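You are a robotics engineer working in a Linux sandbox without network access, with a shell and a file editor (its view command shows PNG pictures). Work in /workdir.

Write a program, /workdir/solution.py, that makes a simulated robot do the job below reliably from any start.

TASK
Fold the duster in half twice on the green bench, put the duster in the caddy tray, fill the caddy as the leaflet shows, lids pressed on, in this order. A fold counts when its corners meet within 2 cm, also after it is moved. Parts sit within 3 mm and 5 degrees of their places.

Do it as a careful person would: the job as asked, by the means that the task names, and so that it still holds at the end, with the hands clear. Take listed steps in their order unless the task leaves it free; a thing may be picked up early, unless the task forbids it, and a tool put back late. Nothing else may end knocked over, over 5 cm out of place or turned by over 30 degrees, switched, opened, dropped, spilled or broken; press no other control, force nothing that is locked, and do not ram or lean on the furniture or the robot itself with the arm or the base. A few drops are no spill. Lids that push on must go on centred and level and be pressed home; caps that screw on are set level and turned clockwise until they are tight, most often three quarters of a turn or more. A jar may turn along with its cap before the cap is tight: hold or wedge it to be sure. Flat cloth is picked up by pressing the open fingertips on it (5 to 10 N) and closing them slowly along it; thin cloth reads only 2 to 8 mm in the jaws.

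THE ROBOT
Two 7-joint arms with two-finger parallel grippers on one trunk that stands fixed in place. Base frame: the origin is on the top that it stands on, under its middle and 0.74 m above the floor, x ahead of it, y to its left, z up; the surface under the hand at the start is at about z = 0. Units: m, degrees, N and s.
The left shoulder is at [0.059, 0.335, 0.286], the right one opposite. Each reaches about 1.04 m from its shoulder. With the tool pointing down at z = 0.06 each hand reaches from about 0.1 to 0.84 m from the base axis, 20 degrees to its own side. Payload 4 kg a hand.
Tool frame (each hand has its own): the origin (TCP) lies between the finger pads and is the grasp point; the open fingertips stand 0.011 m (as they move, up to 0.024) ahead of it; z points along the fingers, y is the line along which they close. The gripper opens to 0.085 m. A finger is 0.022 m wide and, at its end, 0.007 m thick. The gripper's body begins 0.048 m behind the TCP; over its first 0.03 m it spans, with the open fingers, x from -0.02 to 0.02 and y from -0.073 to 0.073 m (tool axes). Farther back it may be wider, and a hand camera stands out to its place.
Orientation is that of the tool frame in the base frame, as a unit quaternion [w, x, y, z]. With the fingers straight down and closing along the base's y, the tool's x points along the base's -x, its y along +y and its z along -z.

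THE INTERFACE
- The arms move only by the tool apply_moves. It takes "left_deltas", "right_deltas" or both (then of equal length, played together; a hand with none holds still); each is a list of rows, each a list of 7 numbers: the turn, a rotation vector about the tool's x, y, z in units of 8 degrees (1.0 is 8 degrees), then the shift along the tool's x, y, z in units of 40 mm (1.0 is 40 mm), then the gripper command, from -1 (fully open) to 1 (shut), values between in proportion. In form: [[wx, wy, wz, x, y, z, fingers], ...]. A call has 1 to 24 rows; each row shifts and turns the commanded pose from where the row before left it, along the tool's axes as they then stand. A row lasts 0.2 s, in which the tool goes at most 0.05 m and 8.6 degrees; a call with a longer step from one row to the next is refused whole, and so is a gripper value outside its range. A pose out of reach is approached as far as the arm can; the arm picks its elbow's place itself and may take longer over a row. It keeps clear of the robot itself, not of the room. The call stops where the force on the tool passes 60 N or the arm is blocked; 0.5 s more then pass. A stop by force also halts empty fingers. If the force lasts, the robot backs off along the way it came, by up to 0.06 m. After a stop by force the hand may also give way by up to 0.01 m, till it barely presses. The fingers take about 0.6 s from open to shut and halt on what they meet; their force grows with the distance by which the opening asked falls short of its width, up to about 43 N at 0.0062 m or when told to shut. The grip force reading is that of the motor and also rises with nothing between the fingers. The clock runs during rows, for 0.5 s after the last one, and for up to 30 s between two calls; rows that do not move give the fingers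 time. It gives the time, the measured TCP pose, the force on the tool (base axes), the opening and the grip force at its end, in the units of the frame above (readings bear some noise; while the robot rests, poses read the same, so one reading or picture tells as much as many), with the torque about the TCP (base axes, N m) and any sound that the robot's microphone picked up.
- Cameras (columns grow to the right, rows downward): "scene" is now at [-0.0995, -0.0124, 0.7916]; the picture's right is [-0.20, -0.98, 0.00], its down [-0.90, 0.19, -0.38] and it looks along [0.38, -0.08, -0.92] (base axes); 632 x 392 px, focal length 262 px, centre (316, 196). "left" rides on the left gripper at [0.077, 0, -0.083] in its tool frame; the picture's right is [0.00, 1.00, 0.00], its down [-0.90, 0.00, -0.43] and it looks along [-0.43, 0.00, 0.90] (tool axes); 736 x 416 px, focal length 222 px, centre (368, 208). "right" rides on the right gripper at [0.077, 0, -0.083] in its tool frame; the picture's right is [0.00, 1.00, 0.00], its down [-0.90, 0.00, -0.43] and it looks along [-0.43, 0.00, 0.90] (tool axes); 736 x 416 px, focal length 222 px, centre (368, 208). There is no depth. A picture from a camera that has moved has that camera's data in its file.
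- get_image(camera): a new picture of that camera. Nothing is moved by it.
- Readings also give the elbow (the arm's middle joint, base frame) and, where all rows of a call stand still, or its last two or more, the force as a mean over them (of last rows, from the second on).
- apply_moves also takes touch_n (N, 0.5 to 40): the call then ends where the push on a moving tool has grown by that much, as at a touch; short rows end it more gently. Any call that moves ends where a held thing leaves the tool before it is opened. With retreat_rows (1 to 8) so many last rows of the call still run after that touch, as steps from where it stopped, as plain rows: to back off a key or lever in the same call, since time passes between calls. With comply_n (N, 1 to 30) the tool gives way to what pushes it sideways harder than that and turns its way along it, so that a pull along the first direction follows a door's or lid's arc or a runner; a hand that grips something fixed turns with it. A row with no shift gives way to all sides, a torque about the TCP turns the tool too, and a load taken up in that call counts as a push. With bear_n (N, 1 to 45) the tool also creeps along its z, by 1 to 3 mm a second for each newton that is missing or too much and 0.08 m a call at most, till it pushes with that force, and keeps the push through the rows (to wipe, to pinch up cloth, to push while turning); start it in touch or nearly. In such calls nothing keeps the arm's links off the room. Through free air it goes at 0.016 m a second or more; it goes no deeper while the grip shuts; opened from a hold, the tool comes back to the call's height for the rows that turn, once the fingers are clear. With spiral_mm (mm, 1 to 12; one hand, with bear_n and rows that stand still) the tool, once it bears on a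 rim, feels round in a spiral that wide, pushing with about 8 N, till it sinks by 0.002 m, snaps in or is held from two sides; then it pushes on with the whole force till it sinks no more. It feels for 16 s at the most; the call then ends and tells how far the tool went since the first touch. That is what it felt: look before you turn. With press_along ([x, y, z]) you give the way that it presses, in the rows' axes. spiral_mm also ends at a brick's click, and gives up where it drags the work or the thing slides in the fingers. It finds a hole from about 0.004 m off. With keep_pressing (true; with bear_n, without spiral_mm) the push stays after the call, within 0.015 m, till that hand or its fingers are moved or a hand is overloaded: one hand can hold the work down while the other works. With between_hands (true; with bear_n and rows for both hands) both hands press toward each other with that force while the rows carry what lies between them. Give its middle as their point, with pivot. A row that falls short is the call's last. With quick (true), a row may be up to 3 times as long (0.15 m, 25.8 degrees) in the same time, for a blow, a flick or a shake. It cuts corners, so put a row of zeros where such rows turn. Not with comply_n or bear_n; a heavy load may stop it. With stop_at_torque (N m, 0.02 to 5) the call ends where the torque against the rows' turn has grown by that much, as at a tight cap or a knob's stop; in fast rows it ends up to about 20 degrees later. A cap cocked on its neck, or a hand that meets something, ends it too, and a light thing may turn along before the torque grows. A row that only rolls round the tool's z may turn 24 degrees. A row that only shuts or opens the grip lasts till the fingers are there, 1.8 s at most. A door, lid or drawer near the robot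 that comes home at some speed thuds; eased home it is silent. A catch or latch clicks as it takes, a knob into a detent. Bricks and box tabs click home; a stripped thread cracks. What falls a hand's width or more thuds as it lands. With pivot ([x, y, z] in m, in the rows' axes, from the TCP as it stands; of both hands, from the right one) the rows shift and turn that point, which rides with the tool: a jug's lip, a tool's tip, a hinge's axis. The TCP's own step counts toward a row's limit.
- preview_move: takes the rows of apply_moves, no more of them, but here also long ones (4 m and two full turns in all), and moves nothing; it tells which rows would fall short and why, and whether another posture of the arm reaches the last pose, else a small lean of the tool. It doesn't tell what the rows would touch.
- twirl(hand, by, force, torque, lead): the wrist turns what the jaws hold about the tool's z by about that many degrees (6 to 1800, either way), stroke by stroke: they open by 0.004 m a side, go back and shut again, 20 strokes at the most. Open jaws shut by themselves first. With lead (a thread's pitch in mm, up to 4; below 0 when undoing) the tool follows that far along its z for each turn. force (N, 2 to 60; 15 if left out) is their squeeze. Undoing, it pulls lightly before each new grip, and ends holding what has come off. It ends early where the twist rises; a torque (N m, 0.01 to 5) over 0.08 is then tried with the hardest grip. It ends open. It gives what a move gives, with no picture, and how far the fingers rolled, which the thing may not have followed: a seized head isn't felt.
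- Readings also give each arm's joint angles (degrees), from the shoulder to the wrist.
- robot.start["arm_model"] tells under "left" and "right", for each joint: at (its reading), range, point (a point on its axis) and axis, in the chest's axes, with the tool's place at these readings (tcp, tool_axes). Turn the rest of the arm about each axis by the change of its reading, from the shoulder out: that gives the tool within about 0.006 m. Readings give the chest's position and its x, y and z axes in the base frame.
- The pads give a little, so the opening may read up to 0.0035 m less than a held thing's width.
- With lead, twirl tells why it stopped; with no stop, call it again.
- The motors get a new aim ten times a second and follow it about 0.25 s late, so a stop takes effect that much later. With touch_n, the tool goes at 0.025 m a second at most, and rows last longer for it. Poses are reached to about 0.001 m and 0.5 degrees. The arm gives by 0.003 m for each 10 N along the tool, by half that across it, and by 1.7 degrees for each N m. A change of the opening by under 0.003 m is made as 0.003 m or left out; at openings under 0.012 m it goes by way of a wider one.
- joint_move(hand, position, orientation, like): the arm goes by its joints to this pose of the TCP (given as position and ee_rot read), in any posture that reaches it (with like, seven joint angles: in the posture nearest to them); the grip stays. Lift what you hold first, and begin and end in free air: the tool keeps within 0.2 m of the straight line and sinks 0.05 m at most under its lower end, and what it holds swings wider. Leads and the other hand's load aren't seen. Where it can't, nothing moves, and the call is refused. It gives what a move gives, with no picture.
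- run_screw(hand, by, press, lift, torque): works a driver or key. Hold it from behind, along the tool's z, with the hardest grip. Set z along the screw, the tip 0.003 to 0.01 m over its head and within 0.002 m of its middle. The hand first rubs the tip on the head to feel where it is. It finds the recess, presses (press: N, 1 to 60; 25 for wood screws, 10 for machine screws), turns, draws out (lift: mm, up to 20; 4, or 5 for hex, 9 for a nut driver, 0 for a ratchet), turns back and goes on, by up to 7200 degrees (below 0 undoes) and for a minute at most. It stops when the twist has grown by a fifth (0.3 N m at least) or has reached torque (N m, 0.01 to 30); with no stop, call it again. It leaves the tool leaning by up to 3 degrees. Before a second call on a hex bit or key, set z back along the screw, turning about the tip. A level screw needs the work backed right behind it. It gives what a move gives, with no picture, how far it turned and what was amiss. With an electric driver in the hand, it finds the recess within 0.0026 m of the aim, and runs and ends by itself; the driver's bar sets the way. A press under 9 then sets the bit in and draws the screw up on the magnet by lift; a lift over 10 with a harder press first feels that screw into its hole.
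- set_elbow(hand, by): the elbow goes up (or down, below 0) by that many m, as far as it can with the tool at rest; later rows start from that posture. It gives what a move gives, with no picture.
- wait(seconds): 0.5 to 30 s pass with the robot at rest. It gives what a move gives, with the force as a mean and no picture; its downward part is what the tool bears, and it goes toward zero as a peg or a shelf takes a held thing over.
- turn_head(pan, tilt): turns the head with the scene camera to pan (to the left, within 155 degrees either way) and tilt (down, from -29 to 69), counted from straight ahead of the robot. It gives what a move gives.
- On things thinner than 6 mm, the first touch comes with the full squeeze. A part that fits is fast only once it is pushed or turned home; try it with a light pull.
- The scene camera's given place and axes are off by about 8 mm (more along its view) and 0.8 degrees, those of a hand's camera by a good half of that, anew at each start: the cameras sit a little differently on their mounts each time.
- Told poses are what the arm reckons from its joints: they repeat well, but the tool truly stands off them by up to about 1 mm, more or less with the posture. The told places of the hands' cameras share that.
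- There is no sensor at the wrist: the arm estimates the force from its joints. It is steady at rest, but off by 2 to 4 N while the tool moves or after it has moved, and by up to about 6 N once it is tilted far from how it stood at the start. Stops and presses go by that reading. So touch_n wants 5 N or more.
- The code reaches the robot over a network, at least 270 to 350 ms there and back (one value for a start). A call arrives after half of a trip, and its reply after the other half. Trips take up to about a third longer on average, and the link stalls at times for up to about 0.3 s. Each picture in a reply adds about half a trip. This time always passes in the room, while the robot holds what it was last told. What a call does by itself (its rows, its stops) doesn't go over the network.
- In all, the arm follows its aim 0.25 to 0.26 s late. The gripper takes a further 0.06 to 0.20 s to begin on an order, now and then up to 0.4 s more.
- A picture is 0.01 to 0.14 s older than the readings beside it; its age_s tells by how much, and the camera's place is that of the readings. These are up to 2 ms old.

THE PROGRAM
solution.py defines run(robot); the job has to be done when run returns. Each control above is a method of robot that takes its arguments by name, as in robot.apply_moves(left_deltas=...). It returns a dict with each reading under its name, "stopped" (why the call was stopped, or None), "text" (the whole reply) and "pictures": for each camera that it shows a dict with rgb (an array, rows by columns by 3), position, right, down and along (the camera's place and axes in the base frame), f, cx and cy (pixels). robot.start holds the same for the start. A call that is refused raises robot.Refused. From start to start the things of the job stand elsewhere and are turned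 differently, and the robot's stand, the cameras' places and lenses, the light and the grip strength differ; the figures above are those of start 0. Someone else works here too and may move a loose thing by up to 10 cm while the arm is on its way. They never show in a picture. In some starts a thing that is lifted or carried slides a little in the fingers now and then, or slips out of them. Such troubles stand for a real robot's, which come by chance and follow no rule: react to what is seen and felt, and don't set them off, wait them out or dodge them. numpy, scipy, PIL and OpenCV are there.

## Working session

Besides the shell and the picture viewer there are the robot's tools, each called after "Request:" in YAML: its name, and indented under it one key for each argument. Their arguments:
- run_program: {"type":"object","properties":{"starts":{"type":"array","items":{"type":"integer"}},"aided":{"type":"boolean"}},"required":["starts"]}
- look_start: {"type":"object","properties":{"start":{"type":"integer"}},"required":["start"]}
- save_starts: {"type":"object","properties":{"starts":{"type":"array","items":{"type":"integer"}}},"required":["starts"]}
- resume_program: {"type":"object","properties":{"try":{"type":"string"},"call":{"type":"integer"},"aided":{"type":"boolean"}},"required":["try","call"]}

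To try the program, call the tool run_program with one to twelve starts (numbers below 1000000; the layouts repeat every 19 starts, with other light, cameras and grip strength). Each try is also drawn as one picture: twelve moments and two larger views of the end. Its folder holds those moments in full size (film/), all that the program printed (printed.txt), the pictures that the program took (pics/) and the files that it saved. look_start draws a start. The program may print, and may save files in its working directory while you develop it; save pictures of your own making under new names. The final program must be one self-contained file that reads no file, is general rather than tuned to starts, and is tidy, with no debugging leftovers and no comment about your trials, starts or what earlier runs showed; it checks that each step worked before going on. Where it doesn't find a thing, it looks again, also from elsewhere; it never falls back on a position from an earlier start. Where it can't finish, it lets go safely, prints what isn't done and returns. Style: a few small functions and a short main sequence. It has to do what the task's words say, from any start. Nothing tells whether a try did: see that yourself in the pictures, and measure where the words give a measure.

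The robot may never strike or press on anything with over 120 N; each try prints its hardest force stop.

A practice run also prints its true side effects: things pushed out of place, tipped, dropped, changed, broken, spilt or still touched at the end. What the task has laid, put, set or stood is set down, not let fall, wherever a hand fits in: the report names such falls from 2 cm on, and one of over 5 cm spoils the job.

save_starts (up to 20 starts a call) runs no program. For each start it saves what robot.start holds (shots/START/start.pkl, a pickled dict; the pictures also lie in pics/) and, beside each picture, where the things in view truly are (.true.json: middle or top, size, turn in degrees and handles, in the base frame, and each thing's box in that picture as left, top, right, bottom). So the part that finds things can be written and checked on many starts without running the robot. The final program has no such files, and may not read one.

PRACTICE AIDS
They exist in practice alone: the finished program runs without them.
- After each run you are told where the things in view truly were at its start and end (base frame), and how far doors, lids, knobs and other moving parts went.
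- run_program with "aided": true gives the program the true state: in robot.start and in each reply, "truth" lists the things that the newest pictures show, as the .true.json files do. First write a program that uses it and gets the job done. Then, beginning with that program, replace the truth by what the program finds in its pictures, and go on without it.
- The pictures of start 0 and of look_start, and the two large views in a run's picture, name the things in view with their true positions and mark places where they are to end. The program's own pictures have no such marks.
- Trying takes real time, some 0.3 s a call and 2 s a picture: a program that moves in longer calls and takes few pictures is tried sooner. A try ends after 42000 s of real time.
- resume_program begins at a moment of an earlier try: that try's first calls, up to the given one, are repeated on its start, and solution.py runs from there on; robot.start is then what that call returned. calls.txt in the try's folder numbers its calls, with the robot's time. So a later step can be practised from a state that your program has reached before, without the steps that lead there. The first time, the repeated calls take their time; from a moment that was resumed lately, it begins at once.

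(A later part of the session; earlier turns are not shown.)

Request:
run_program:
  starts: [69,88,92,94,107,111,113,126]
  aided: true

```text
start 69: the program crashed; ended at 37 s after 16 calls; force stops 0; side effects: none; picture: runs/031_start69/film.png
truly, at the start (base frame, m): duster middle [0.398, 0.289, 0.018], its own corners [[0.33, 0.22, 0.01], [0.308, 0.315, 0.005], [0.453, 0.268, 0.025], [0.455, 0.212, 0.001]], 21% lying open; green bench top [0.375, -0.185, 0.0], turned 90.0 degrees; caddy tray top [0.415, -0.128, 0.018], turned 90.0 degrees; small cleaner bottle middle [0.499, -0.549, 0.015], turned -180.0 degrees; small cream bottle middle [0.346, -0.538, 0.015], turned 178.0 degrees; polish tin middle [0.25, -0.06, 0.026], turned -90.0 degrees; polish tin middle [0.25, -0.145, 0.026], turned -90.0 degrees; shine brush middle [0.237, -0.427, 0.028], turned -90.0 degrees; polish knob middle [0.409, -0.53, 0.014], turned 6.0 degrees; polish lid middle [0.218, -0.314, 0.017], turned 170.0 degrees; polish lid middle [0.219, -0.219, 0.017], turned 100.0 degrees; care caddy middle [0.415, -0.207, 0.026], turned -90.0 degrees; caddy board middle [0.365, -0.255, 0.006], turned -90.0 degrees; caddy leaflet middle [0.649, -0.196, 0.133], turned -88.0 degrees
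truly, at the end (base frame, m): duster middle [0.398, 0.289, 0.018], its own corners [[0.33, 0.22, 0.01], [0.308, 0.315, 0.005], [0.453, 0.268, 0.025], [0.455, 0.212, 0.001]], 21% lying open; green bench top [0.375, -0.185, 0.0], turned 90.0 degrees; caddy tray top [0.415, -0.128, 0.018], turned 90.0 degrees; small oil bottle middle [0.221, -0.546, 0.015], turned 180.0 degrees; small cleaner bottle middle [0.499, -0.549, 0.015], turned -180.0 degrees; small cream bottle middle [0.346, -0.538, 0.015], turned 178.0 degrees; polish tin middle [0.25, -0.06, 0.026], turned -90.0 degrees; polish tin middle [0.25, -0.145, 0.026], turned -90.0 degrees; shine brush middle [0.237, -0.427, 0.028], turned -90.0 degrees; polish knob middle [0.409, -0.53, 0.014], turned 6.0 degrees; polish lid middle [0.218, -0.314, 0.017], turned 170.0 degrees; polish lid middle [0.219, -0.219, 0.017], turned 100.0 degrees; caddy board middle [0.365, -0.255, 0.006], turned -90.0 degrees; care caddy middle [0.415, -0.207, 0.026], turned -90.0 degrees; leather coin purse middle [0.405, 0.496, 0.008], turned -4.0 degrees; balm tin middle [0.275, 0.496, 0.008], turned -85.0 degrees
truly, parts that move: brown mailer right inner wall turns from 90 (shut) to 0 (open) degrees: 0 at the start, 0 to 0 on the way, 0 at the end
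Traceback (most recent call last):
  File "solution.py", line 1899, in run
    do_duster(rig, look_round(rig))
                   ~~~~~~~~~~^^^^^
  File "solution.py", line 1873, in look_round
    pictures = take_bearings(rig, "right", 0.02)
  File "solution.py", line 1861, in take_bearings
    calibrate(rig, hand, pictures, tools, doubt)
    ~~~~~~~~~^^^^^^^^^^^^^^^^^^^^^^^^^^^^^^^^^^^
  File "solution.py", line 800, in calibrate
    log('  calibrate', hand, (values * 1000).round(1), (borne[:, 0] / borne[:, 1]).round(2))
    ~~~^^^^^^^^^^^^^^^^^^^^^^^^^^^^^^^^^^^^^^^^^^^^^^^^^^^^^^^^^^^^^^^^^^^^^^^^^^^^^^^^^^^^^
  File "solution.py", line 1912, in log
    print(f'[{time.time()-_T0:5.0f}]',*[np.round(x,4).tolist() if isinstance(x,(np.ndarray,np.floating,float)) else x for x in a],file=_LOG,flush=True)
    ~~~~~^^^^^^^^^^^^^^^^^^^^^^^^^^^^^^^^^^^^^^^^^^^^^^^^^^^^^^^^^^^^^^^^^^^^^^^^^^^^^^^^^^^^^^^^^^^^^^^^^^^^^^^^^^^^^^^^^^^^^^^^^^^^^^^^^^^^^^^^^^^^^^
TypeError: print() got an unexpected keyword argument 'file'

During handling of the above exception, another exception occurred:

Traceback (most recent call last):
  File "solution.py", line 1984, in run
    with suppress(SystemExit): _run(robot)
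                               ~~~~^^^^^^^
  File "solution.py", line 1907, in run
    except Exception: import traceback; log('CRASH', traceback.format_exc())  #dev
                                        ~~~^^^^^^^^^^^^^^^^^^^^^^^^^^^^^^^^^
  File "solution.py", line 1912, in log
    print(f'[{time.time()-_T0:5.0f}]',*[np.round(x,4).tolist() if isinstance(x,(np.ndarray,np.floating,float)) else x for x in a],file=_LOG,flush=True)
    ~~~~~^^^^^^^^^^^^^^^^^^^^^^^^^^^^^^^^^^^^^^^^^^^^^^^^^^^^^^^^^^^^^^^^^^^^^^^^^^^^^^^^^^^^^^^^^^^^^^^^^^^^^^^^^^^^^^^^^^^^^^^^^^^^^^^^^^^^^^^^^^^^^^
TypeError: print() got an unexpected keyword argument 'file'

start 88: the program crashed; ended at 24 s after 14 calls; force stops 0; side effects: none; picture: runs/031_start88/film.png
truly, at the start (base frame, m): duster middle [0.398, 0.289, 0.018], its own corners [[0.33, 0.22, 0.01], [0.308, 0.315, 0.005], [0.453, 0.268, 0.025], [0.455, 0.212, 0.001]], 21% lying open; green bench top [0.375, -0.185, 0.0], turned 90.0 degrees; caddy tray top [0.415, -0.128, 0.018], turned 90.0 degrees; small oil bottle middle [0.221, -0.546, 0.015], turned 180.0 degrees; small cleaner bottle middle [0.499, -0.549, 0.015], turned -180.0 degrees; small cream bottle middle [0.346, -0.538, 0.015], turned 178.0 degrees; polish tin middle [0.25, -0.06, 0.026], turned -90.0 degrees; polish tin middle [0.25, -0.145, 0.026], turned -90.0 degrees; shine brush middle [0.237, -0.427, 0.028], turned -90.0 degrees; polish knob middle [0.409, -0.53, 0.014], turned 6.0 degrees; polish lid middle [0.218, -0.314, 0.017], turned 170.0 degrees; polish lid middle [0.219, -0.219, 0.017], turned 100.0 degrees; care caddy middle [0.415, -0.207, 0.026], turned -90.0 degrees; caddy board middle [0.365, -0.255, 0.006], turned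 -90.0 degrees; caddy leaflet middle [0.649, -0.196, 0.133], turned -88.0 degrees
truly, at the end (base frame, m): duster middle [0.398, 0.289, 0.018], its own corners [[0.33, 0.22, 0.01], [0.308, 0.315, 0.005], [0.453, 0.268, 0.025], [0.455, 0.212, 0.001]], 21% lying open; green bench top [0.375, -0.185, 0.0], turned 90.0 degrees; caddy tray top [0.415, -0.128, 0.018], turned 90.0 degrees; small oil bottle middle [0.221, -0.546, 0.015], turned 180.0 degrees; small cleaner bottle middle [0.499, -0.549, 0.015], turned -180.0 degrees; small cream bottle middle [0.346, -0.538, 0.015], turned 178.0 degrees; polish tin middle [0.25, -0.06, 0.026], turned -90.0 degrees; polish tin middle [0.25, -0.145, 0.026], turned -90.0 degrees; shine brush middle [0.237, -0.427, 0.028], turned -90.0 degrees; polish knob middle [0.409, -0.53, 0.014], turned 6.0 degrees; polish lid middle [0.218, -0.314, 0.017], turned 170.0 degrees; polish lid middle [0.219, -0.219, 0.017], turned 100.0 degrees; caddy board middle [0.365, -0.255, 0.006], turned -90.0 degrees; care caddy middle [0.415, -0.207, 0.026], turned -90.0 degrees; leather coin purse middle [0.405, 0.496, 0.008], turned -4.0 degrees; balm tin middle [0.275, 0.496, 0.008], turned -85.0 degrees
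Traceback (most recent call last):
  File "solution.py", line 1899, in run
    do_duster(rig, look_round(rig))
                   ~~~~~~~~~~^^^^^
  File "solution.py", line 1873, in look_round
    pictures = take_bearings(rig, "right", 0.02)
  File "solution.py", line 1861, in take_bearings
    calibrate(rig, hand, pictures, tools, doubt)
    ~~~~~~~~~^^^^^^^^^^^^^^^^^^^^^^^^^^^^^^^^^^^
  File "solution.py", line 800, in calibrate
    log('  calibrate', hand, (values * 1000).round(1), (borne[:, 0] / borne[:, 1]).round(2))
    ~~~^^^^^^^^^^^^^^^^^^^^^^^^^^^^^^^^^^^^^^^^^^^^^^^^^^^^^^^^^^^^^^^^^^^^^^^^^^^^^^^^^^^^^
  File "solution.py", line 1912, in log
    print(f'[{time.time()-_T0:5.0f}]',*[np.round(x,4).tolist() if isinstance(x,(np.ndarray,np.floating,float)) else x for x in a],file=_LOG,flush=True)
    ~~~~~^^^^^^^^^^^^^^^^^^^^^^^^^^^^^^^^^^^^^^^^^^^^^^^^^^^^^^^^^^^^^^^^^^^^^^^^^^^^^^^^^^^^^^^^^^^^^^^^^^^^^^^^^^^^^^^^^^^^^^^^^^^^^^^^^^^^^^^^^^^^^^
TypeError: print() got an unexpected keyword argument 'file'

During handling of the above exception, another exception occurred:

Traceback (most recent call last):
  File "solution.py", line 1984, in run
    with suppress(SystemExit): _run(robot)
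                               ~~~~^^^^^^^
  File "solution.py", line 1907, in run
    except Exception: import traceback; log('CRASH', traceback.format_exc())  #dev
                                        ~~~^^^^^^^^^^^^^^^^^^^^^^^^^^^^^^^^^
  File "solution.py", line 1912, in log
    print(f'[{time.time()-_T0:5.0f}]',*[np.round(x,4).tolist() if isinstance(x,(np.ndarray,np.floating,float)) else x for x in a],file=_LOG,flush=True)
    ~~~~~^^^^^^^^^^^^^^^^^^^^^^^^^^^^^^^^^^^^^^^^^^^^^^^^^^^^^^^^^^^^^^^^^^^^^^^^^^^^^^^^^^^^^^^^^^^^^^^^^^^^^^^^^^^^^^^^^^^^^^^^^^^^^^^^^^^^^^^^^^^^^^
TypeError: print() got an unexpected keyword argument 'file'

start 92: the program crashed; ended at 28 s after 16 calls; force stops 0; side effects: none; picture: runs/031_start92/film.png
truly, at the start (base frame, m): duster middle [0.372, 0.397, 0.021], its own corners [[0.32, 0.367, 0.001], [0.292, 0.436, 0.003], [0.402, 0.368, 0.029], [0.413, 0.305, 0.001]], 20% lying open; green bench top [0.375, -0.085, 0.0], turned 90.0 degrees; caddy tray top [0.415, -0.028, 0.018], turned 90.0 degrees; small oil bottle middle [0.309, -0.325, 0.053], turned 101.0 degrees; small cleaner bottle middle [0.486, -0.442, 0.015], turned -179.0 degrees; small cream bottle middle [0.36, -0.345, 0.053], turned -90.0 degrees; polish tin middle [0.196, 0.053, 0.023], turned 125.0 degrees; polish tin middle [0.25, -0.045, 0.026], turned -90.0 degrees; shine brush middle [0.206, -0.399, 0.025], turned 26.0 degrees; polish knob middle [0.363, -0.438, 0.014], turned -10.0 degrees; polish lid middle [0.25, -0.217, 0.017], turned 90.0 degrees; polish lid middle [0.226, -0.139, 0.017], turned -116.0 degrees; care caddy middle [0.415, -0.107, 0.026], turned -90.0 degrees; caddy board middle [0.365, -0.155, 0.006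], turned -90.0 degrees; caddy leaflet middle [0.663, -0.095, 0.133], turned -87.0 degrees
truly, at the end (base frame, m): duster middle [0.372, 0.397, 0.021], its own corners [[0.32, 0.367, 0.001], [0.292, 0.436, 0.003], [0.402, 0.368, 0.029], [0.413, 0.305, 0.001]], 20% lying open; green bench top [0.375, -0.085, 0.0], turned 90.0 degrees; caddy tray top [0.415, -0.028, 0.018], turned 90.0 degrees; small oil bottle middle [0.309, -0.325, 0.053], turned 101.0 degrees; small cleaner bottle middle [0.486, -0.442, 0.015], turned -179.0 degrees; small cream bottle middle [0.36, -0.345, 0.053], turned -90.0 degrees; polish tin middle [0.196, 0.053, 0.023], turned 125.0 degrees; polish tin middle [0.25, -0.045, 0.026], turned -90.0 degrees; shine brush middle [0.206, -0.399, 0.025], turned 26.0 degrees; polish knob middle [0.363, -0.438, 0.014], turned -10.0 degrees; polish lid middle [0.25, -0.217, 0.017], turned 90.0 degrees; polish lid middle [0.226, -0.139, 0.017], turned -116.0 degrees; caddy board middle [0.365, -0.155, 0.006], turned -90.0 degrees; care caddy middle [0.415, -0.107, 0.026], turned -90.0 degrees; leather coin purse middle [0.405, 0.596, 0.008], turned -4.0 degrees; balm tin middle [0.275, 0.596, 0.008], turned -85.0 degrees
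Traceback (most recent call last):
  File "solution.py", line 1899, in run
    do_duster(rig, look_round(rig))
                   ~~~~~~~~~~^^^^^
  File "solution.py", line 1873, in look_round
    pictures = take_bearings(rig, "right", 0.02)
  File "solution.py", line 1861, in take_bearings
    calibrate(rig, hand, pictures, tools, doubt)
    ~~~~~~~~~^^^^^^^^^^^^^^^^^^^^^^^^^^^^^^^^^^^
  File "solution.py", line 800, in calibrate
    log('  calibrate', hand, (values * 1000).round(1), (borne[:, 0] / borne[:, 1]).round(2))
    ~~~^^^^^^^^^^^^^^^^^^^^^^^^^^^^^^^^^^^^^^^^^^^^^^^^^^^^^^^^^^^^^^^^^^^^^^^^^^^^^^^^^^^^^
  File "solution.py", line 1912, in log
    print(f'[{time.time()-_T0:5.0f}]',*[np.round(x,4).tolist() if isinstance(x,(np.ndarray,np.floating,float)) else x for x in a],file=_LOG,flush=True)
    ~~~~~^^^^^^^^^^^^^^^^^^^^^^^^^^^^^^^^^^^^^^^^^^^^^^^^^^^^^^^^^^^^^^^^^^^^^^^^^^^^^^^^^^^^^^^^^^^^^^^^^^^^^^^^^^^^^^^^^^^^^^^^^^^^^^^^^^^^^^^^^^^^^^
TypeError: print() got an unexpected keyword argument 'file'

During handling of the above exception, another exception occurred:

Traceback (most recent call last):
  File "solution.py", line 1984, in run
    with suppress(SystemExit): _run(robot)
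                               ~~~~^^^^^^^
  File "solution.py", line 1907, in run
    except Exception: import traceback; log('CRASH', traceback.format_exc())  #dev
                                        ~~~^^^^^^^^^^^^^^^^^^^^^^^^^^^^^^^^^
  File "solution.py", line 1912, in log
    print(f'[{time.time()-_T0:5.0f}]',*[np.round(x,4).tolist() if isinstance(x,(np.ndarray,np.floating,float)) else x for x in a],file=_LOG,flush=True)
    ~~~~~^^^^^^^^^^^^^^^^^^^^^^^^^^^^^^^^^^^^^^^^^^^^^^^^^^^^^^^^^^^^^^^^^^^^^^^^^^^^^^^^^^^^^^^^^^^^^^^^^^^^^^^^^^^^^^^^^^^^^^^^^^^^^^^^^^^^^^^^^^^^^^
TypeError: print() got an unexpected keyword argument 'file'

start 94: the program crashed; ended at 26 s after 15 calls; force stops 0; side effects: none; picture: runs/031_start94/film.png
truly, at the start (base frame, m): duster middle [0.341, 0.354, 0.02], its own corners [[0.29, 0.325, 0.001], [0.259, 0.388, 0.008], [0.353, 0.327, 0.05], [0.395, 0.26, 0.001]], 20% lying open; green bench top [0.375, -0.135, 0.0], turned 90.0 degrees; caddy tray top [0.415, -0.078, 0.018], turned 90.0 degrees; small oil bottle middle [0.391, -0.481, 0.015], turned 0.0 degrees; small cleaner bottle middle [0.509, -0.429, 0.053], turned -2.0 degrees; small cream bottle middle [0.413, -0.37, 0.053], turned 23.0 degrees; polish tin middle [0.219, -0.016, 0.026], turned 172.0 degrees; polish tin middle [0.211, -0.095, 0.026], turned 57.0 degrees; shine brush middle [0.2, -0.347, 0.027], turned -177.0 degrees; polish knob middle [0.297, -0.395, 0.035], turned -90.0 degrees; polish lid middle [0.25, -0.267, 0.017], turned 90.0 degrees; polish lid middle [0.207, -0.188, 0.017], turned 166.0 degrees; caddy leaflet middle [0.671, -0.203, 0.133], turned -87.0 degrees; care caddy middle [0.415, -0.157, 0.026], turned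 -90.0 degrees; caddy board middle [0.365, -0.205, 0.006], turned -90.0 degrees
truly, at the end (base frame, m): duster middle [0.341, 0.354, 0.02], its own corners [[0.29, 0.325, 0.001], [0.259, 0.388, 0.008], [0.353, 0.327, 0.05], [0.395, 0.26, 0.001]], 20% lying open; green bench top [0.375, -0.135, 0.0], turned 90.0 degrees; caddy tray top [0.415, -0.078, 0.018], turned 90.0 degrees; small oil bottle middle [0.391, -0.481, 0.015], turned 0.0 degrees; small cleaner bottle middle [0.509, -0.429, 0.053], turned -2.0 degrees; small cream bottle middle [0.413, -0.37, 0.053], turned 23.0 degrees; polish tin middle [0.219, -0.016, 0.026], turned 172.0 degrees; polish tin middle [0.211, -0.095, 0.026], turned 57.0 degrees; shine brush middle [0.2, -0.347, 0.027], turned -177.0 degrees; polish knob middle [0.297, -0.395, 0.035], turned -90.0 degrees; polish lid middle [0.25, -0.267, 0.017], turned 90.0 degrees; polish lid middle [0.207, -0.188, 0.017], turned 166.0 degrees; caddy board middle [0.365, -0.205, 0.006], turned -90.0 degrees; care caddy middle [0.415, -0.157, 0.026], turned -90.0 degrees; leather coin purse middle [0.405, 0.546, 0.008], turned -4.0 degrees; balm tin middle [0.275, 0.546, 0.008], turned -85.0 degrees
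Traceback (most recent call last):
  File "solution.py", line 1899, in run
    do_duster(rig, look_round(rig))
                   ~~~~~~~~~~^^^^^
  File "solution.py", line 1873, in look_round
    pictures = take_bearings(rig, "right", 0.02)
  File "solution.py", line 1861, in take_bearings
    calibrate(rig, hand, pictures, tools, doubt)
    ~~~~~~~~~^^^^^^^^^^^^^^^^^^^^^^^^^^^^^^^^^^^
  File "solution.py", line 800, in calibrate
    log('  calibrate', hand, (values * 1000).round(1), (borne[:, 0] / borne[:, 1]).round(2))
    ~~~^^^^^^^^^^^^^^^^^^^^^^^^^^^^^^^^^^^^^^^^^^^^^^^^^^^^^^^^^^^^^^^^^^^^^^^^^^^^^^^^^^^^^
  File "solution.py", line 1912, in log
    print(f'[{time.time()-_T0:5.0f}]',*[np.round(x,4).tolist() if isinstance(x,(np.ndarray,np.floating,float)) else x for x in a],file=_LOG,flush=True)
    ~~~~~^^^^^^^^^^^^^^^^^^^^^^^^^^^^^^^^^^^^^^^^^^^^^^^^^^^^^^^^^^^^^^^^^^^^^^^^^^^^^^^^^^^^^^^^^^^^^^^^^^^^^^^^^^^^^^^^^^^^^^^^^^^^^^^^^^^^^^^^^^^^^^
TypeError: print() got an unexpected keyword argument 'file'

During handling of the above exception, another exception occurred:

Traceback (most recent call last):
  File "solution.py", line 1984, in run
    with suppress(SystemExit): _run(robot)
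                               ~~~~^^^^^^^
  File "solution.py", line 1907, in run
    except Exception: import traceback; log('CRASH', traceback.format_exc())  #dev
                                        ~~~^^^^^^^^^^^^^^^^^^^^^^^^^^^^^^^^^
  File "solution.py", line 1912, in log
    print(f'[{time.time()-_T0:5.0f}]',*[np.round(x,4).tolist() if isinstance(x,(np.ndarray,np.floating,float)) else x for x in a],file=_LOG,flush=True)
    ~~~~~^^^^^^^^^^^^^^^^^^^^^^^^^^^^^^^^^^^^^^^^^^^^^^^^^^^^^^^^^^^^^^^^^^^^^^^^^^^^^^^^^^^^^^^^^^^^^^^^^^^^^^^^^^^^^^^^^^^^^^^^^^^^^^^^^^^^^^^^^^^^^^
TypeError: print() got an unexpected keyword argument 'file'

start 107: the program crashed; ended at 42 s after 18 calls; force stops 0; side effects: none; picture: runs/031_start107/film.png
truly, at the start (base frame, m): duster middle [0.398, 0.289, 0.018], its own corners [[0.33, 0.22, 0.01], [0.308, 0.315, 0.005], [0.453, 0.268, 0.025], [0.455, 0.212, 0.001]], 21% lying open; green bench top [0.375, -0.185, 0.0], turned 90.0 degrees; caddy tray top [0.415, -0.128, 0.018], turned 90.0 degrees; small oil bottle middle [0.221, -0.546, 0.015], turned 180.0 degrees; small cleaner bottle middle [0.499, -0.549, 0.015], turned -180.0 degrees; small cream bottle middle [0.346, -0.538, 0.015], turned 178.0 degrees; polish tin middle [0.25, -0.06, 0.026], turned -90.0 degrees; polish tin middle [0.25, -0.145, 0.026], turned -90.0 degrees; shine brush middle [0.237, -0.427, 0.028], turned -90.0 degrees; polish knob middle [0.409, -0.53, 0.014], turned 6.0 degrees; polish lid middle [0.218, -0.314, 0.017], turned 170.0 degrees; polish lid middle [0.219, -0.219, 0.017], turned 100.0 degrees; care caddy middle [0.415, -0.207, 0.026], turned -90.0 degrees; caddy board middle [0.365, -0.255, 0.006],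 turned -90.0 degrees; caddy leaflet middle [0.649, -0.196, 0.133], turned -88.0 degrees
truly, at the end (base frame, m): duster middle [0.398, 0.289, 0.018], its own corners [[0.33, 0.22, 0.01], [0.308, 0.315, 0.005], [0.453, 0.268, 0.025], [0.455, 0.212, 0.001]], 21% lying open; green bench top [0.375, -0.185, 0.0], turned 90.0 degrees; caddy tray top [0.415, -0.128, 0.018], turned 90.0 degrees; small oil bottle middle [0.221, -0.546, 0.015], turned 180.0 degrees; small cleaner bottle middle [0.499, -0.549, 0.015], turned -180.0 degrees; small cream bottle middle [0.346, -0.538, 0.015], turned 178.0 degrees; polish tin middle [0.25, -0.06, 0.026], turned -90.0 degrees; polish tin middle [0.25, -0.145, 0.026], turned -90.0 degrees; shine brush middle [0.237, -0.427, 0.028], turned -90.0 degrees; polish knob middle [0.409, -0.53, 0.014], turned 6.0 degrees; polish lid middle [0.218, -0.314, 0.017], turned 170.0 degrees; polish lid middle [0.219, -0.219, 0.017], turned 100.0 degrees; caddy board middle [0.365, -0.255, 0.006], turned -90.0 degrees; care caddy middle [0.415, -0.207, 0.026], turned -90.0 degrees; leather coin purse middle [0.405, 0.496, 0.008], turned -4.0 degrees; balm tin middle [0.275, 0.496, 0.008], turned -85.0 degrees
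truly, parts that move: brown mailer right inner wall turns from 90 (shut) to 0 (open) degrees: 0 at the start, 0 to 0 on the way, 0 at the end
Traceback (most recent call last):
  File "solution.py", line 1899, in run
    do_duster(rig, look_round(rig))
                   ~~~~~~~~~~^^^^^
  File "solution.py", line 1873, in look_round
    pictures = take_bearings(rig, "right", 0.02)
  File "solution.py", line 1861, in take_bearings
    calibrate(rig, hand, pictures, tools, doubt)
    ~~~~~~~~~^^^^^^^^^^^^^^^^^^^^^^^^^^^^^^^^^^^
  File "solution.py", line 800, in calibrate
    log('  calibrate', hand, (values * 1000).round(1), (borne[:, 0] / borne[:, 1]).round(2))
    ~~~^^^^^^^^^^^^^^^^^^^^^^^^^^^^^^^^^^^^^^^^^^^^^^^^^^^^^^^^^^^^^^^^^^^^^^^^^^^^^^^^^^^^^
  File "solution.py", line 1912, in log
    print(f'[{time.time()-_T0:5.0f}]',*[np.round(x,4).tolist() if isinstance(x,(np.ndarray,np.floating,float)) else x for x in a],file=_LOG,flush=True)
    ~~~~~^^^^^^^^^^^^^^^^^^^^^^^^^^^^^^^^^^^^^^^^^^^^^^^^^^^^^^^^^^^^^^^^^^^^^^^^^^^^^^^^^^^^^^^^^^^^^^^^^^^^^^^^^^^^^^^^^^^^^^^^^^^^^^^^^^^^^^^^^^^^^^
TypeError: print() got an unexpected keyword argument 'file'

During handling of the above exception, another exception occurred:

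Traceback (most recent call last):
  File "solution.py", line 1984, in run
    with suppress(SystemExit): _run(robot)
                               ~~~~^^^^^^^
  File "solution.py", line 1907, in run
    except Exception: import traceback; log('CRASH', traceback.format_exc())  #dev
                                        ~~~^^^^^^^^^^^^^^^^^^^^^^^^^^^^^^^^^
  File "solution.py", line 1912, in log
    print(f'[{time.time()-_T0:5.0f}]',*[np.round(x,4).tolist() if isinstance(x,(np.ndarray,np.floating,float)) else x for x in a],file=_LOG,flush=True)
    ~~~~~^^^^^^^^^^^^^^^^^^^^^^^^^^^^^^^^^^^^^^^^^^^^^^^^^^^^^^^^^^^^^^^^^^^^^^^^^^^^^^^^^^^^^^^^^^^^^^^^^^^^^^^^^^^^^^^^^^^^^^^^^^^^^^^^^^^^^^^^^^^^^^
TypeError: print() got an unexpected keyword argument 'file'

start 111: the program crashed; ended at 34 s after 17 calls; force stops 0; side effects: none; picture: runs/031_start111/film.png
truly, at the start (base frame, m): duster middle [0.372, 0.397, 0.021], its own corners [[0.32, 0.367, 0.001], [0.292, 0.436, 0.003], [0.402, 0.367, 0.029], [0.413, 0.305, 0.001]], 20% lying open; green bench top [0.375, -0.085, 0.0], turned 90.0 degrees; caddy tray top [0.415, -0.028, 0.018], turned 90.0 degrees; small oil bottle middle [0.309, -0.325, 0.053], turned 101.0 degrees; small cleaner bottle middle [0.486, -0.442, 0.015], turned -179.0 degrees; small cream bottle middle [0.36, -0.345, 0.053], turned -90.0 degrees; polish tin middle [0.196, 0.053, 0.023], turned 125.0 degrees; polish tin middle [0.25, -0.045, 0.026], turned -90.0 degrees; shine brush middle [0.206, -0.399, 0.025], turned 26.0 degrees; polish knob middle [0.363, -0.439, 0.014], turned -10.0 degrees; polish lid middle [0.25, -0.217, 0.017], turned 90.0 degrees; polish lid middle [0.226, -0.139, 0.017], turned -116.0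 degrees; care caddy middle [0.415, -0.107, 0.026], turned -90.0 degrees; caddy board middle [0.365, -0.155, 0.006], turned -90.0 degrees; caddy leaflet middle [0.663, -0.096, 0.133], turned -87.0 degrees
truly, at the end (base frame, m): duster middle [0.372, 0.397, 0.021], its own corners [[0.32, 0.367, 0.001], [0.292, 0.436, 0.003], [0.402, 0.367, 0.029], [0.413, 0.305, 0.001]], 20% lying open; green bench top [0.375, -0.085, 0.0], turned 90.0 degrees; caddy tray top [0.415, -0.028, 0.018], turned 90.0 degrees; small oil bottle middle [0.309, -0.325, 0.053], turned 101.0 degrees; small cleaner bottle middle [0.486, -0.442, 0.015], turned -179.0 degrees; small cream bottle middle [0.36, -0.345, 0.053], turned -90.0 degrees; polish tin middle [0.196, 0.053, 0.023], turned 125.0 degrees; polish tin middle [0.25, -0.045, 0.026], turned -90.0 degrees; shine brush middle [0.206, -0.399, 0.025], turned 26.0 degrees; polish knob middle [0.363, -0.439, 0.014], turned -10.0 degrees; polish lid middle [0.25, -0.217, 0.017], turned 90.0 degrees; polish lid middle [0.226, -0.139, 0.017], turned -116.0 degrees; caddy board middle [0.365, -0.155, 0.006], turned -90.0 degrees; care caddy middle [0.415, -0.107, 0.026], turned -90.0 degrees; leather coin purse middle [0.405, 0.596, 0.008], turned -4.0 degrees; balm tin middle [0.275, 0.596, 0.008], turned -85.0 degrees
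Traceback (most recent call last):
  File "solution.py", line 1899, in run
    do_duster(rig, look_round(rig))
                   ~~~~~~~~~~^^^^^
  File "solution.py", line 1873, in look_round
    pictures = take_bearings(rig, "right", 0.02)
  File "solution.py", line 1861, in take_bearings
    calibrate(rig, hand, pictures, tools, doubt)
    ~~~~~~~~~^^^^^^^^^^^^^^^^^^^^^^^^^^^^^^^^^^^
  File "solution.py", line 800, in calibrate
    log('  calibrate', hand, (values * 1000).round(1), (borne[:, 0] / borne[:, 1]).round(2))
    ~~~^^^^^^^^^^^^^^^^^^^^^^^^^^^^^^^^^^^^^^^^^^^^^^^^^^^^^^^^^^^^^^^^^^^^^^^^^^^^^^^^^^^^^
  File "solution.py", line 1912, in log
    print(f'[{time.time()-_T0:5.0f}]',*[np.round(x,4).tolist() if isinstance(x,(np.ndarray,np.floating,float)) else x for x in a],file=_LOG,flush=True)
    ~~~~~^^^^^^^^^^^^^^^^^^^^^^^^^^^^^^^^^^^^^^^^^^^^^^^^^^^^^^^^^^^^^^^^^^^^^^^^^^^^^^^^^^^^^^^^^^^^^^^^^^^^^^^^^^^^^^^^^^^^^^^^^^^^^^^^^^^^^^^^^^^^^^
TypeError: print() got an unexpected keyword argument 'file'

During handling of the above exception, another exception occurred:

Traceback (most recent call last):
  File "solution.py", line 1984, in run
    with suppress(SystemExit): _run(robot)
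                               ~~~~^^^^^^^
  File "solution.py", line 1907, in run
    except Exception: import traceback; log('CRASH', traceback.format_exc())  #dev
                                        ~~~^^^^^^^^^^^^^^^^^^^^^^^^^^^^^^^^^
  File "solution.py", line 1912, in log
    print(f'[{time.time()-_T0:5.0f}]',*[np.round(x,4).tolist() if isinstance(x,(np.ndarray,np.floating,float)) else x for x in a],file=_LOG,flush=True)
    ~~~~~^^^^^^^^^^^^^^^^^^^^^^^^^^^^^^^^^^^^^^^^^^^^^^^^^^^^^^^^^^^^^^^^^^^^^^^^^^^^^^^^^^^^^^^^^^^^^^^^^^^^^^^^^^^^^^^^^^^^^^^^^^^^^^^^^^^^^^^^^^^^^^
TypeError: print() got an unexpected keyword argument 'file'

start 113: the program crashed; ended at 25 s after 15 calls; force stops 0; side effects: none; picture: runs/031_start113/film.png
truly, at the start (base frame, m): duster middle [0.341, 0.354, 0.02], its own corners [[0.29, 0.325, 0.001], [0.259, 0.388, 0.008], [0.353, 0.327, 0.05], [0.395, 0.26, 0.001]], 20% lying open; green bench top [0.375, -0.135, 0.0], turned 90.0 degrees; caddy tray top [0.415, -0.078, 0.018], turned 90.0 degrees; small oil bottle middle [0.391, -0.481, 0.015], turned 0.0 degrees; small cleaner bottle middle [0.509, -0.429, 0.053], turned -2.0 degrees; small cream bottle middle [0.413, -0.37, 0.053], turned 23.0 degrees; polish tin middle [0.219, -0.016, 0.026], turned 172.0 degrees; polish tin middle [0.211, -0.095, 0.026], turned 57.0 degrees; shine brush middle [0.2, -0.347, 0.027], turned -177.0 degrees; polish knob middle [0.297, -0.395, 0.035], turned -90.0 degrees; polish lid middle [0.25, -0.267, 0.017], turned 90.0 degrees; polish lid middle [0.207, -0.188, 0.017], turned 166.0 degrees; care caddy middle [0.415, -0.157, 0.026], turned -90.0 degrees; caddy board middle [0.365, -0.205, 0.006], turned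 -90.0 degrees; caddy leaflet middle [0.671, -0.203, 0.133], turned -87.0 degrees
truly, at the end (base frame, m): duster middle [0.341, 0.354, 0.02], its own corners [[0.29, 0.325, 0.001], [0.259, 0.388, 0.008], [0.353, 0.327, 0.05], [0.395, 0.26, 0.001]], 20% lying open; green bench top [0.375, -0.135, 0.0], turned 90.0 degrees; caddy tray top [0.415, -0.078, 0.018], turned 90.0 degrees; small oil bottle middle [0.391, -0.481, 0.015], turned 0.0 degrees; small cleaner bottle middle [0.509, -0.429, 0.053], turned -2.0 degrees; small cream bottle middle [0.413, -0.37, 0.053], turned 23.0 degrees; polish tin middle [0.219, -0.016, 0.026], turned 172.0 degrees; polish tin middle [0.211, -0.095, 0.026], turned 57.0 degrees; shine brush middle [0.2, -0.347, 0.027], turned -177.0 degrees; polish knob middle [0.297, -0.395, 0.035], turned -90.0 degrees; polish lid middle [0.25, -0.267, 0.017], turned 90.0 degrees; polish lid middle [0.207, -0.188, 0.017], turned 166.0 degrees; caddy board middle [0.365, -0.205, 0.006], turned -90.0 degrees; care caddy middle [0.415, -0.157, 0.026], turned -90.0 degrees; leather coin purse middle [0.405, 0.546, 0.008], turned -4.0 degrees; balm tin middle [0.275, 0.546, 0.008], turned -85.0 degrees
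Traceback (most recent call last):
  File "solution.py", line 1899, in run
    do_duster(rig, look_round(rig))
                   ~~~~~~~~~~^^^^^
  File "solution.py", line 1873, in look_round
    pictures = take_bearings(rig, "right", 0.02)
  File "solution.py", line 1861, in take_bearings
    calibrate(rig, hand, pictures, tools, doubt)
    ~~~~~~~~~^^^^^^^^^^^^^^^^^^^^^^^^^^^^^^^^^^^
  File "solution.py", line 800, in calibrate
    log('  calibrate', hand, (values * 1000).round(1), (borne[:, 0] / borne[:, 1]).round(2))
    ~~~^^^^^^^^^^^^^^^^^^^^^^^^^^^^^^^^^^^^^^^^^^^^^^^^^^^^^^^^^^^^^^^^^^^^^^^^^^^^^^^^^^^^^
  File "solution.py", line 1912, in log
    print(f'[{time.time()-_T0:5.0f}]',*[np.round(x,4).tolist() if isinstance(x,(np.ndarray,np.floating,float)) else x for x in a],file=_LOG,flush=True)
    ~~~~~^^^^^^^^^^^^^^^^^^^^^^^^^^^^^^^^^^^^^^^^^^^^^^^^^^^^^^^^^^^^^^^^^^^^^^^^^^^^^^^^^^^^^^^^^^^^^^^^^^^^^^^^^^^^^^^^^^^^^^^^^^^^^^^^^^^^^^^^^^^^^^
TypeError: print() got an unexpected keyword argument 'file'

During handling of the above exception, another exception occurred:

Traceback (most recent call last):
  File "solution.py", line 1984, in run
    with suppress(SystemExit): _run(robot)
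                               ~~~~^^^^^^^
  File "solution.py", line 1907, in run
    except Exception: import traceback; log('CRASH', traceback.format_exc())  #dev
                                        ~~~^^^^^^^^^^^^^^^^^^^^^^^^^^^^^^^^^
  File "solution.py", line 1912, in log
    print(f'[{time.time()-_T0:5.0f}]',*[np.round(x,4).tolist() if isinstance(x,(np.ndarray,np.floating,float)) else x for x in a],file=_LOG,flush=True)
    ~~~~~^^^^^^^^^^^^^^^^^^^^^^^^^^^^^^^^^^^^^^^^^^^^^^^^^^^^^^^^^^^^^^^^^^^^^^^^^^^^^^^^^^^^^^^^^^^^^^^^^^^^^^^^^^^^^^^^^^^^^^^^^^^^^^^^^^^^^^^^^^^^^^
TypeError: print() got an unexpected keyword argument 'file'

start 126: the program crashed; ended at 27 s after 15 calls; force stops 0; side effects: none; picture: runs/031_start126/film.png
truly, at the start (base frame, m): duster middle [0.398, 0.289, 0.018], its own corners [[0.33, 0.22, 0.01], [0.308, 0.315, 0.005], [0.453, 0.268, 0.025], [0.455, 0.212, 0.001]], 21% lying open; green bench top [0.375, -0.185, 0.0], turned 90.0 degrees; caddy tray top [0.415, -0.128, 0.018], turned 90.0 degrees; small oil bottle middle [0.221, -0.546, 0.015], turned 180.0 degrees; small cleaner bottle middle [0.499, -0.549, 0.015], turned -180.0 degrees; small cream bottle middle [0.346, -0.538, 0.015], turned 178.0 degrees; polish tin middle [0.25, -0.06, 0.026], turned -90.0 degrees; polish tin middle [0.25, -0.145, 0.026], turned -90.0 degrees; shine brush middle [0.237, -0.427, 0.028], turned -90.0 degrees; polish knob middle [0.409, -0.53, 0.014], turned 6.0 degrees; polish lid middle [0.218, -0.314, 0.017], turned 170.0 degrees; polish lid middle [0.219, -0.219, 0.017], turned 100.0 degrees; care caddy middle [0.415, -0.207, 0.026], turned -90.0 degrees; caddy board middle [0.365, -0.255, 0.006],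 turned -90.0 degrees; caddy leaflet middle [0.649, -0.196, 0.133], turned -88.0 degrees
truly, at the end (base frame, m): duster middle [0.398, 0.289, 0.018], its own corners [[0.33, 0.22, 0.01], [0.308, 0.315, 0.005], [0.453, 0.268, 0.025], [0.455, 0.212, 0.001]], 21% lying open; green bench top [0.375, -0.185, 0.0], turned 90.0 degrees; caddy tray top [0.415, -0.128, 0.018], turned 90.0 degrees; small oil bottle middle [0.221, -0.546, 0.015], turned 180.0 degrees; small cleaner bottle middle [0.499, -0.549, 0.015], turned -180.0 degrees; small cream bottle middle [0.346, -0.538, 0.015], turned 178.0 degrees; polish tin middle [0.25, -0.06, 0.026], turned -90.0 degrees; polish tin middle [0.25, -0.145, 0.026], turned -90.0 degrees; shine brush middle [0.237, -0.427, 0.028], turned -90.0 degrees; polish knob middle [0.409, -0.53, 0.014], turned 6.0 degrees; polish lid middle [0.218, -0.314, 0.017], turned 170.0 degrees; polish lid middle [0.219, -0.219, 0.017], turned 100.0 degrees; caddy board middle [0.365, -0.255, 0.006], turned -90.0 degrees; care caddy middle [0.415, -0.207, 0.026], turned -90.0 degrees; leather coin purse middle [0.405, 0.496, 0.008], turned -4.0 degrees; balm tin middle [0.275, 0.496, 0.008], turned -85.0 degrees
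Traceback (most recent call last):
  File "solution.py", line 1899, in run
    do_duster(rig, look_round(rig))
                   ~~~~~~~~~~^^^^^
  File "solution.py", line 1873, in look_round
    pictures = take_bearings(rig, "right", 0.02)
  File "solution.py", line 1861, in take_bearings
    calibrate(rig, hand, pictures, tools, doubt)
    ~~~~~~~~~^^^^^^^^^^^^^^^^^^^^^^^^^^^^^^^^^^^
  File "solution.py", line 800, in calibrate
    log('  calibrate', hand, (values * 1000).round(1), (borne[:, 0] / borne[:, 1]).round(2))
    ~~~^^^^^^^^^^^^^^^^^^^^^^^^^^^^^^^^^^^^^^^^^^^^^^^^^^^^^^^^^^^^^^^^^^^^^^^^^^^^^^^^^^^^^
  File "solution.py", line 1912, in log
    print(f'[{time.time()-_T0:5.0f}]',*[np.round(x,4).tolist() if isinstance(x,(np.ndarray,np.floating,float)) else x for x in a],file=_LOG,flush=True)
    ~~~~~^^^^^^^^^^^^^^^^^^^^^^^^^^^^^^^^^^^^^^^^^^^^^^^^^^^^^^^^^^^^^^^^^^^^^^^^^^^^^^^^^^^^^^^^^^^^^^^^^^^^^^^^^^^^^^^^^^^^^^^^^^^^^^^^^^^^^^^^^^^^^^
TypeError: print() got an unexpected keyword argument 'file'

During handling of the above exception, another exception occurred:

Traceback (most recent call last):
  File "solution.py", line 1984, in run
    with suppress(SystemExit): _run(robot)
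                               ~~~~^^^^^^^
  File "solution.py", line 1907, in run
    except Exception: import traceback; log('CRASH', traceback.format_exc())  #dev
                                        ~~~^^^^^^^^^^^^^^^^^^^^^^^^^^^^^^^^^
  File "solution.py", line 1912, in log
    print(f'[{time.time()-_T0:5.0f}]',*[np.round(x,4).tolist() if isinstance(x,(np.ndarray,np.floating,float)) else x for x in a],file=_LOG,flush=True)
    ~~~~~^^^^^^^^^^^^^^^^^^^^^^^^^^^^^^^^^^^^^^^^^^^^^^^^^^^^^^^^^^^^^^^^^^^^^^^^^^^^^^^^^^^^^^^^^^^^^^^^^^^^^^^^^^^^^^^^^^^^^^^^^^^^^^^^^^^^^^^^^^^^^^
TypeError: print() got an unexpected keyword argument 'file'
```

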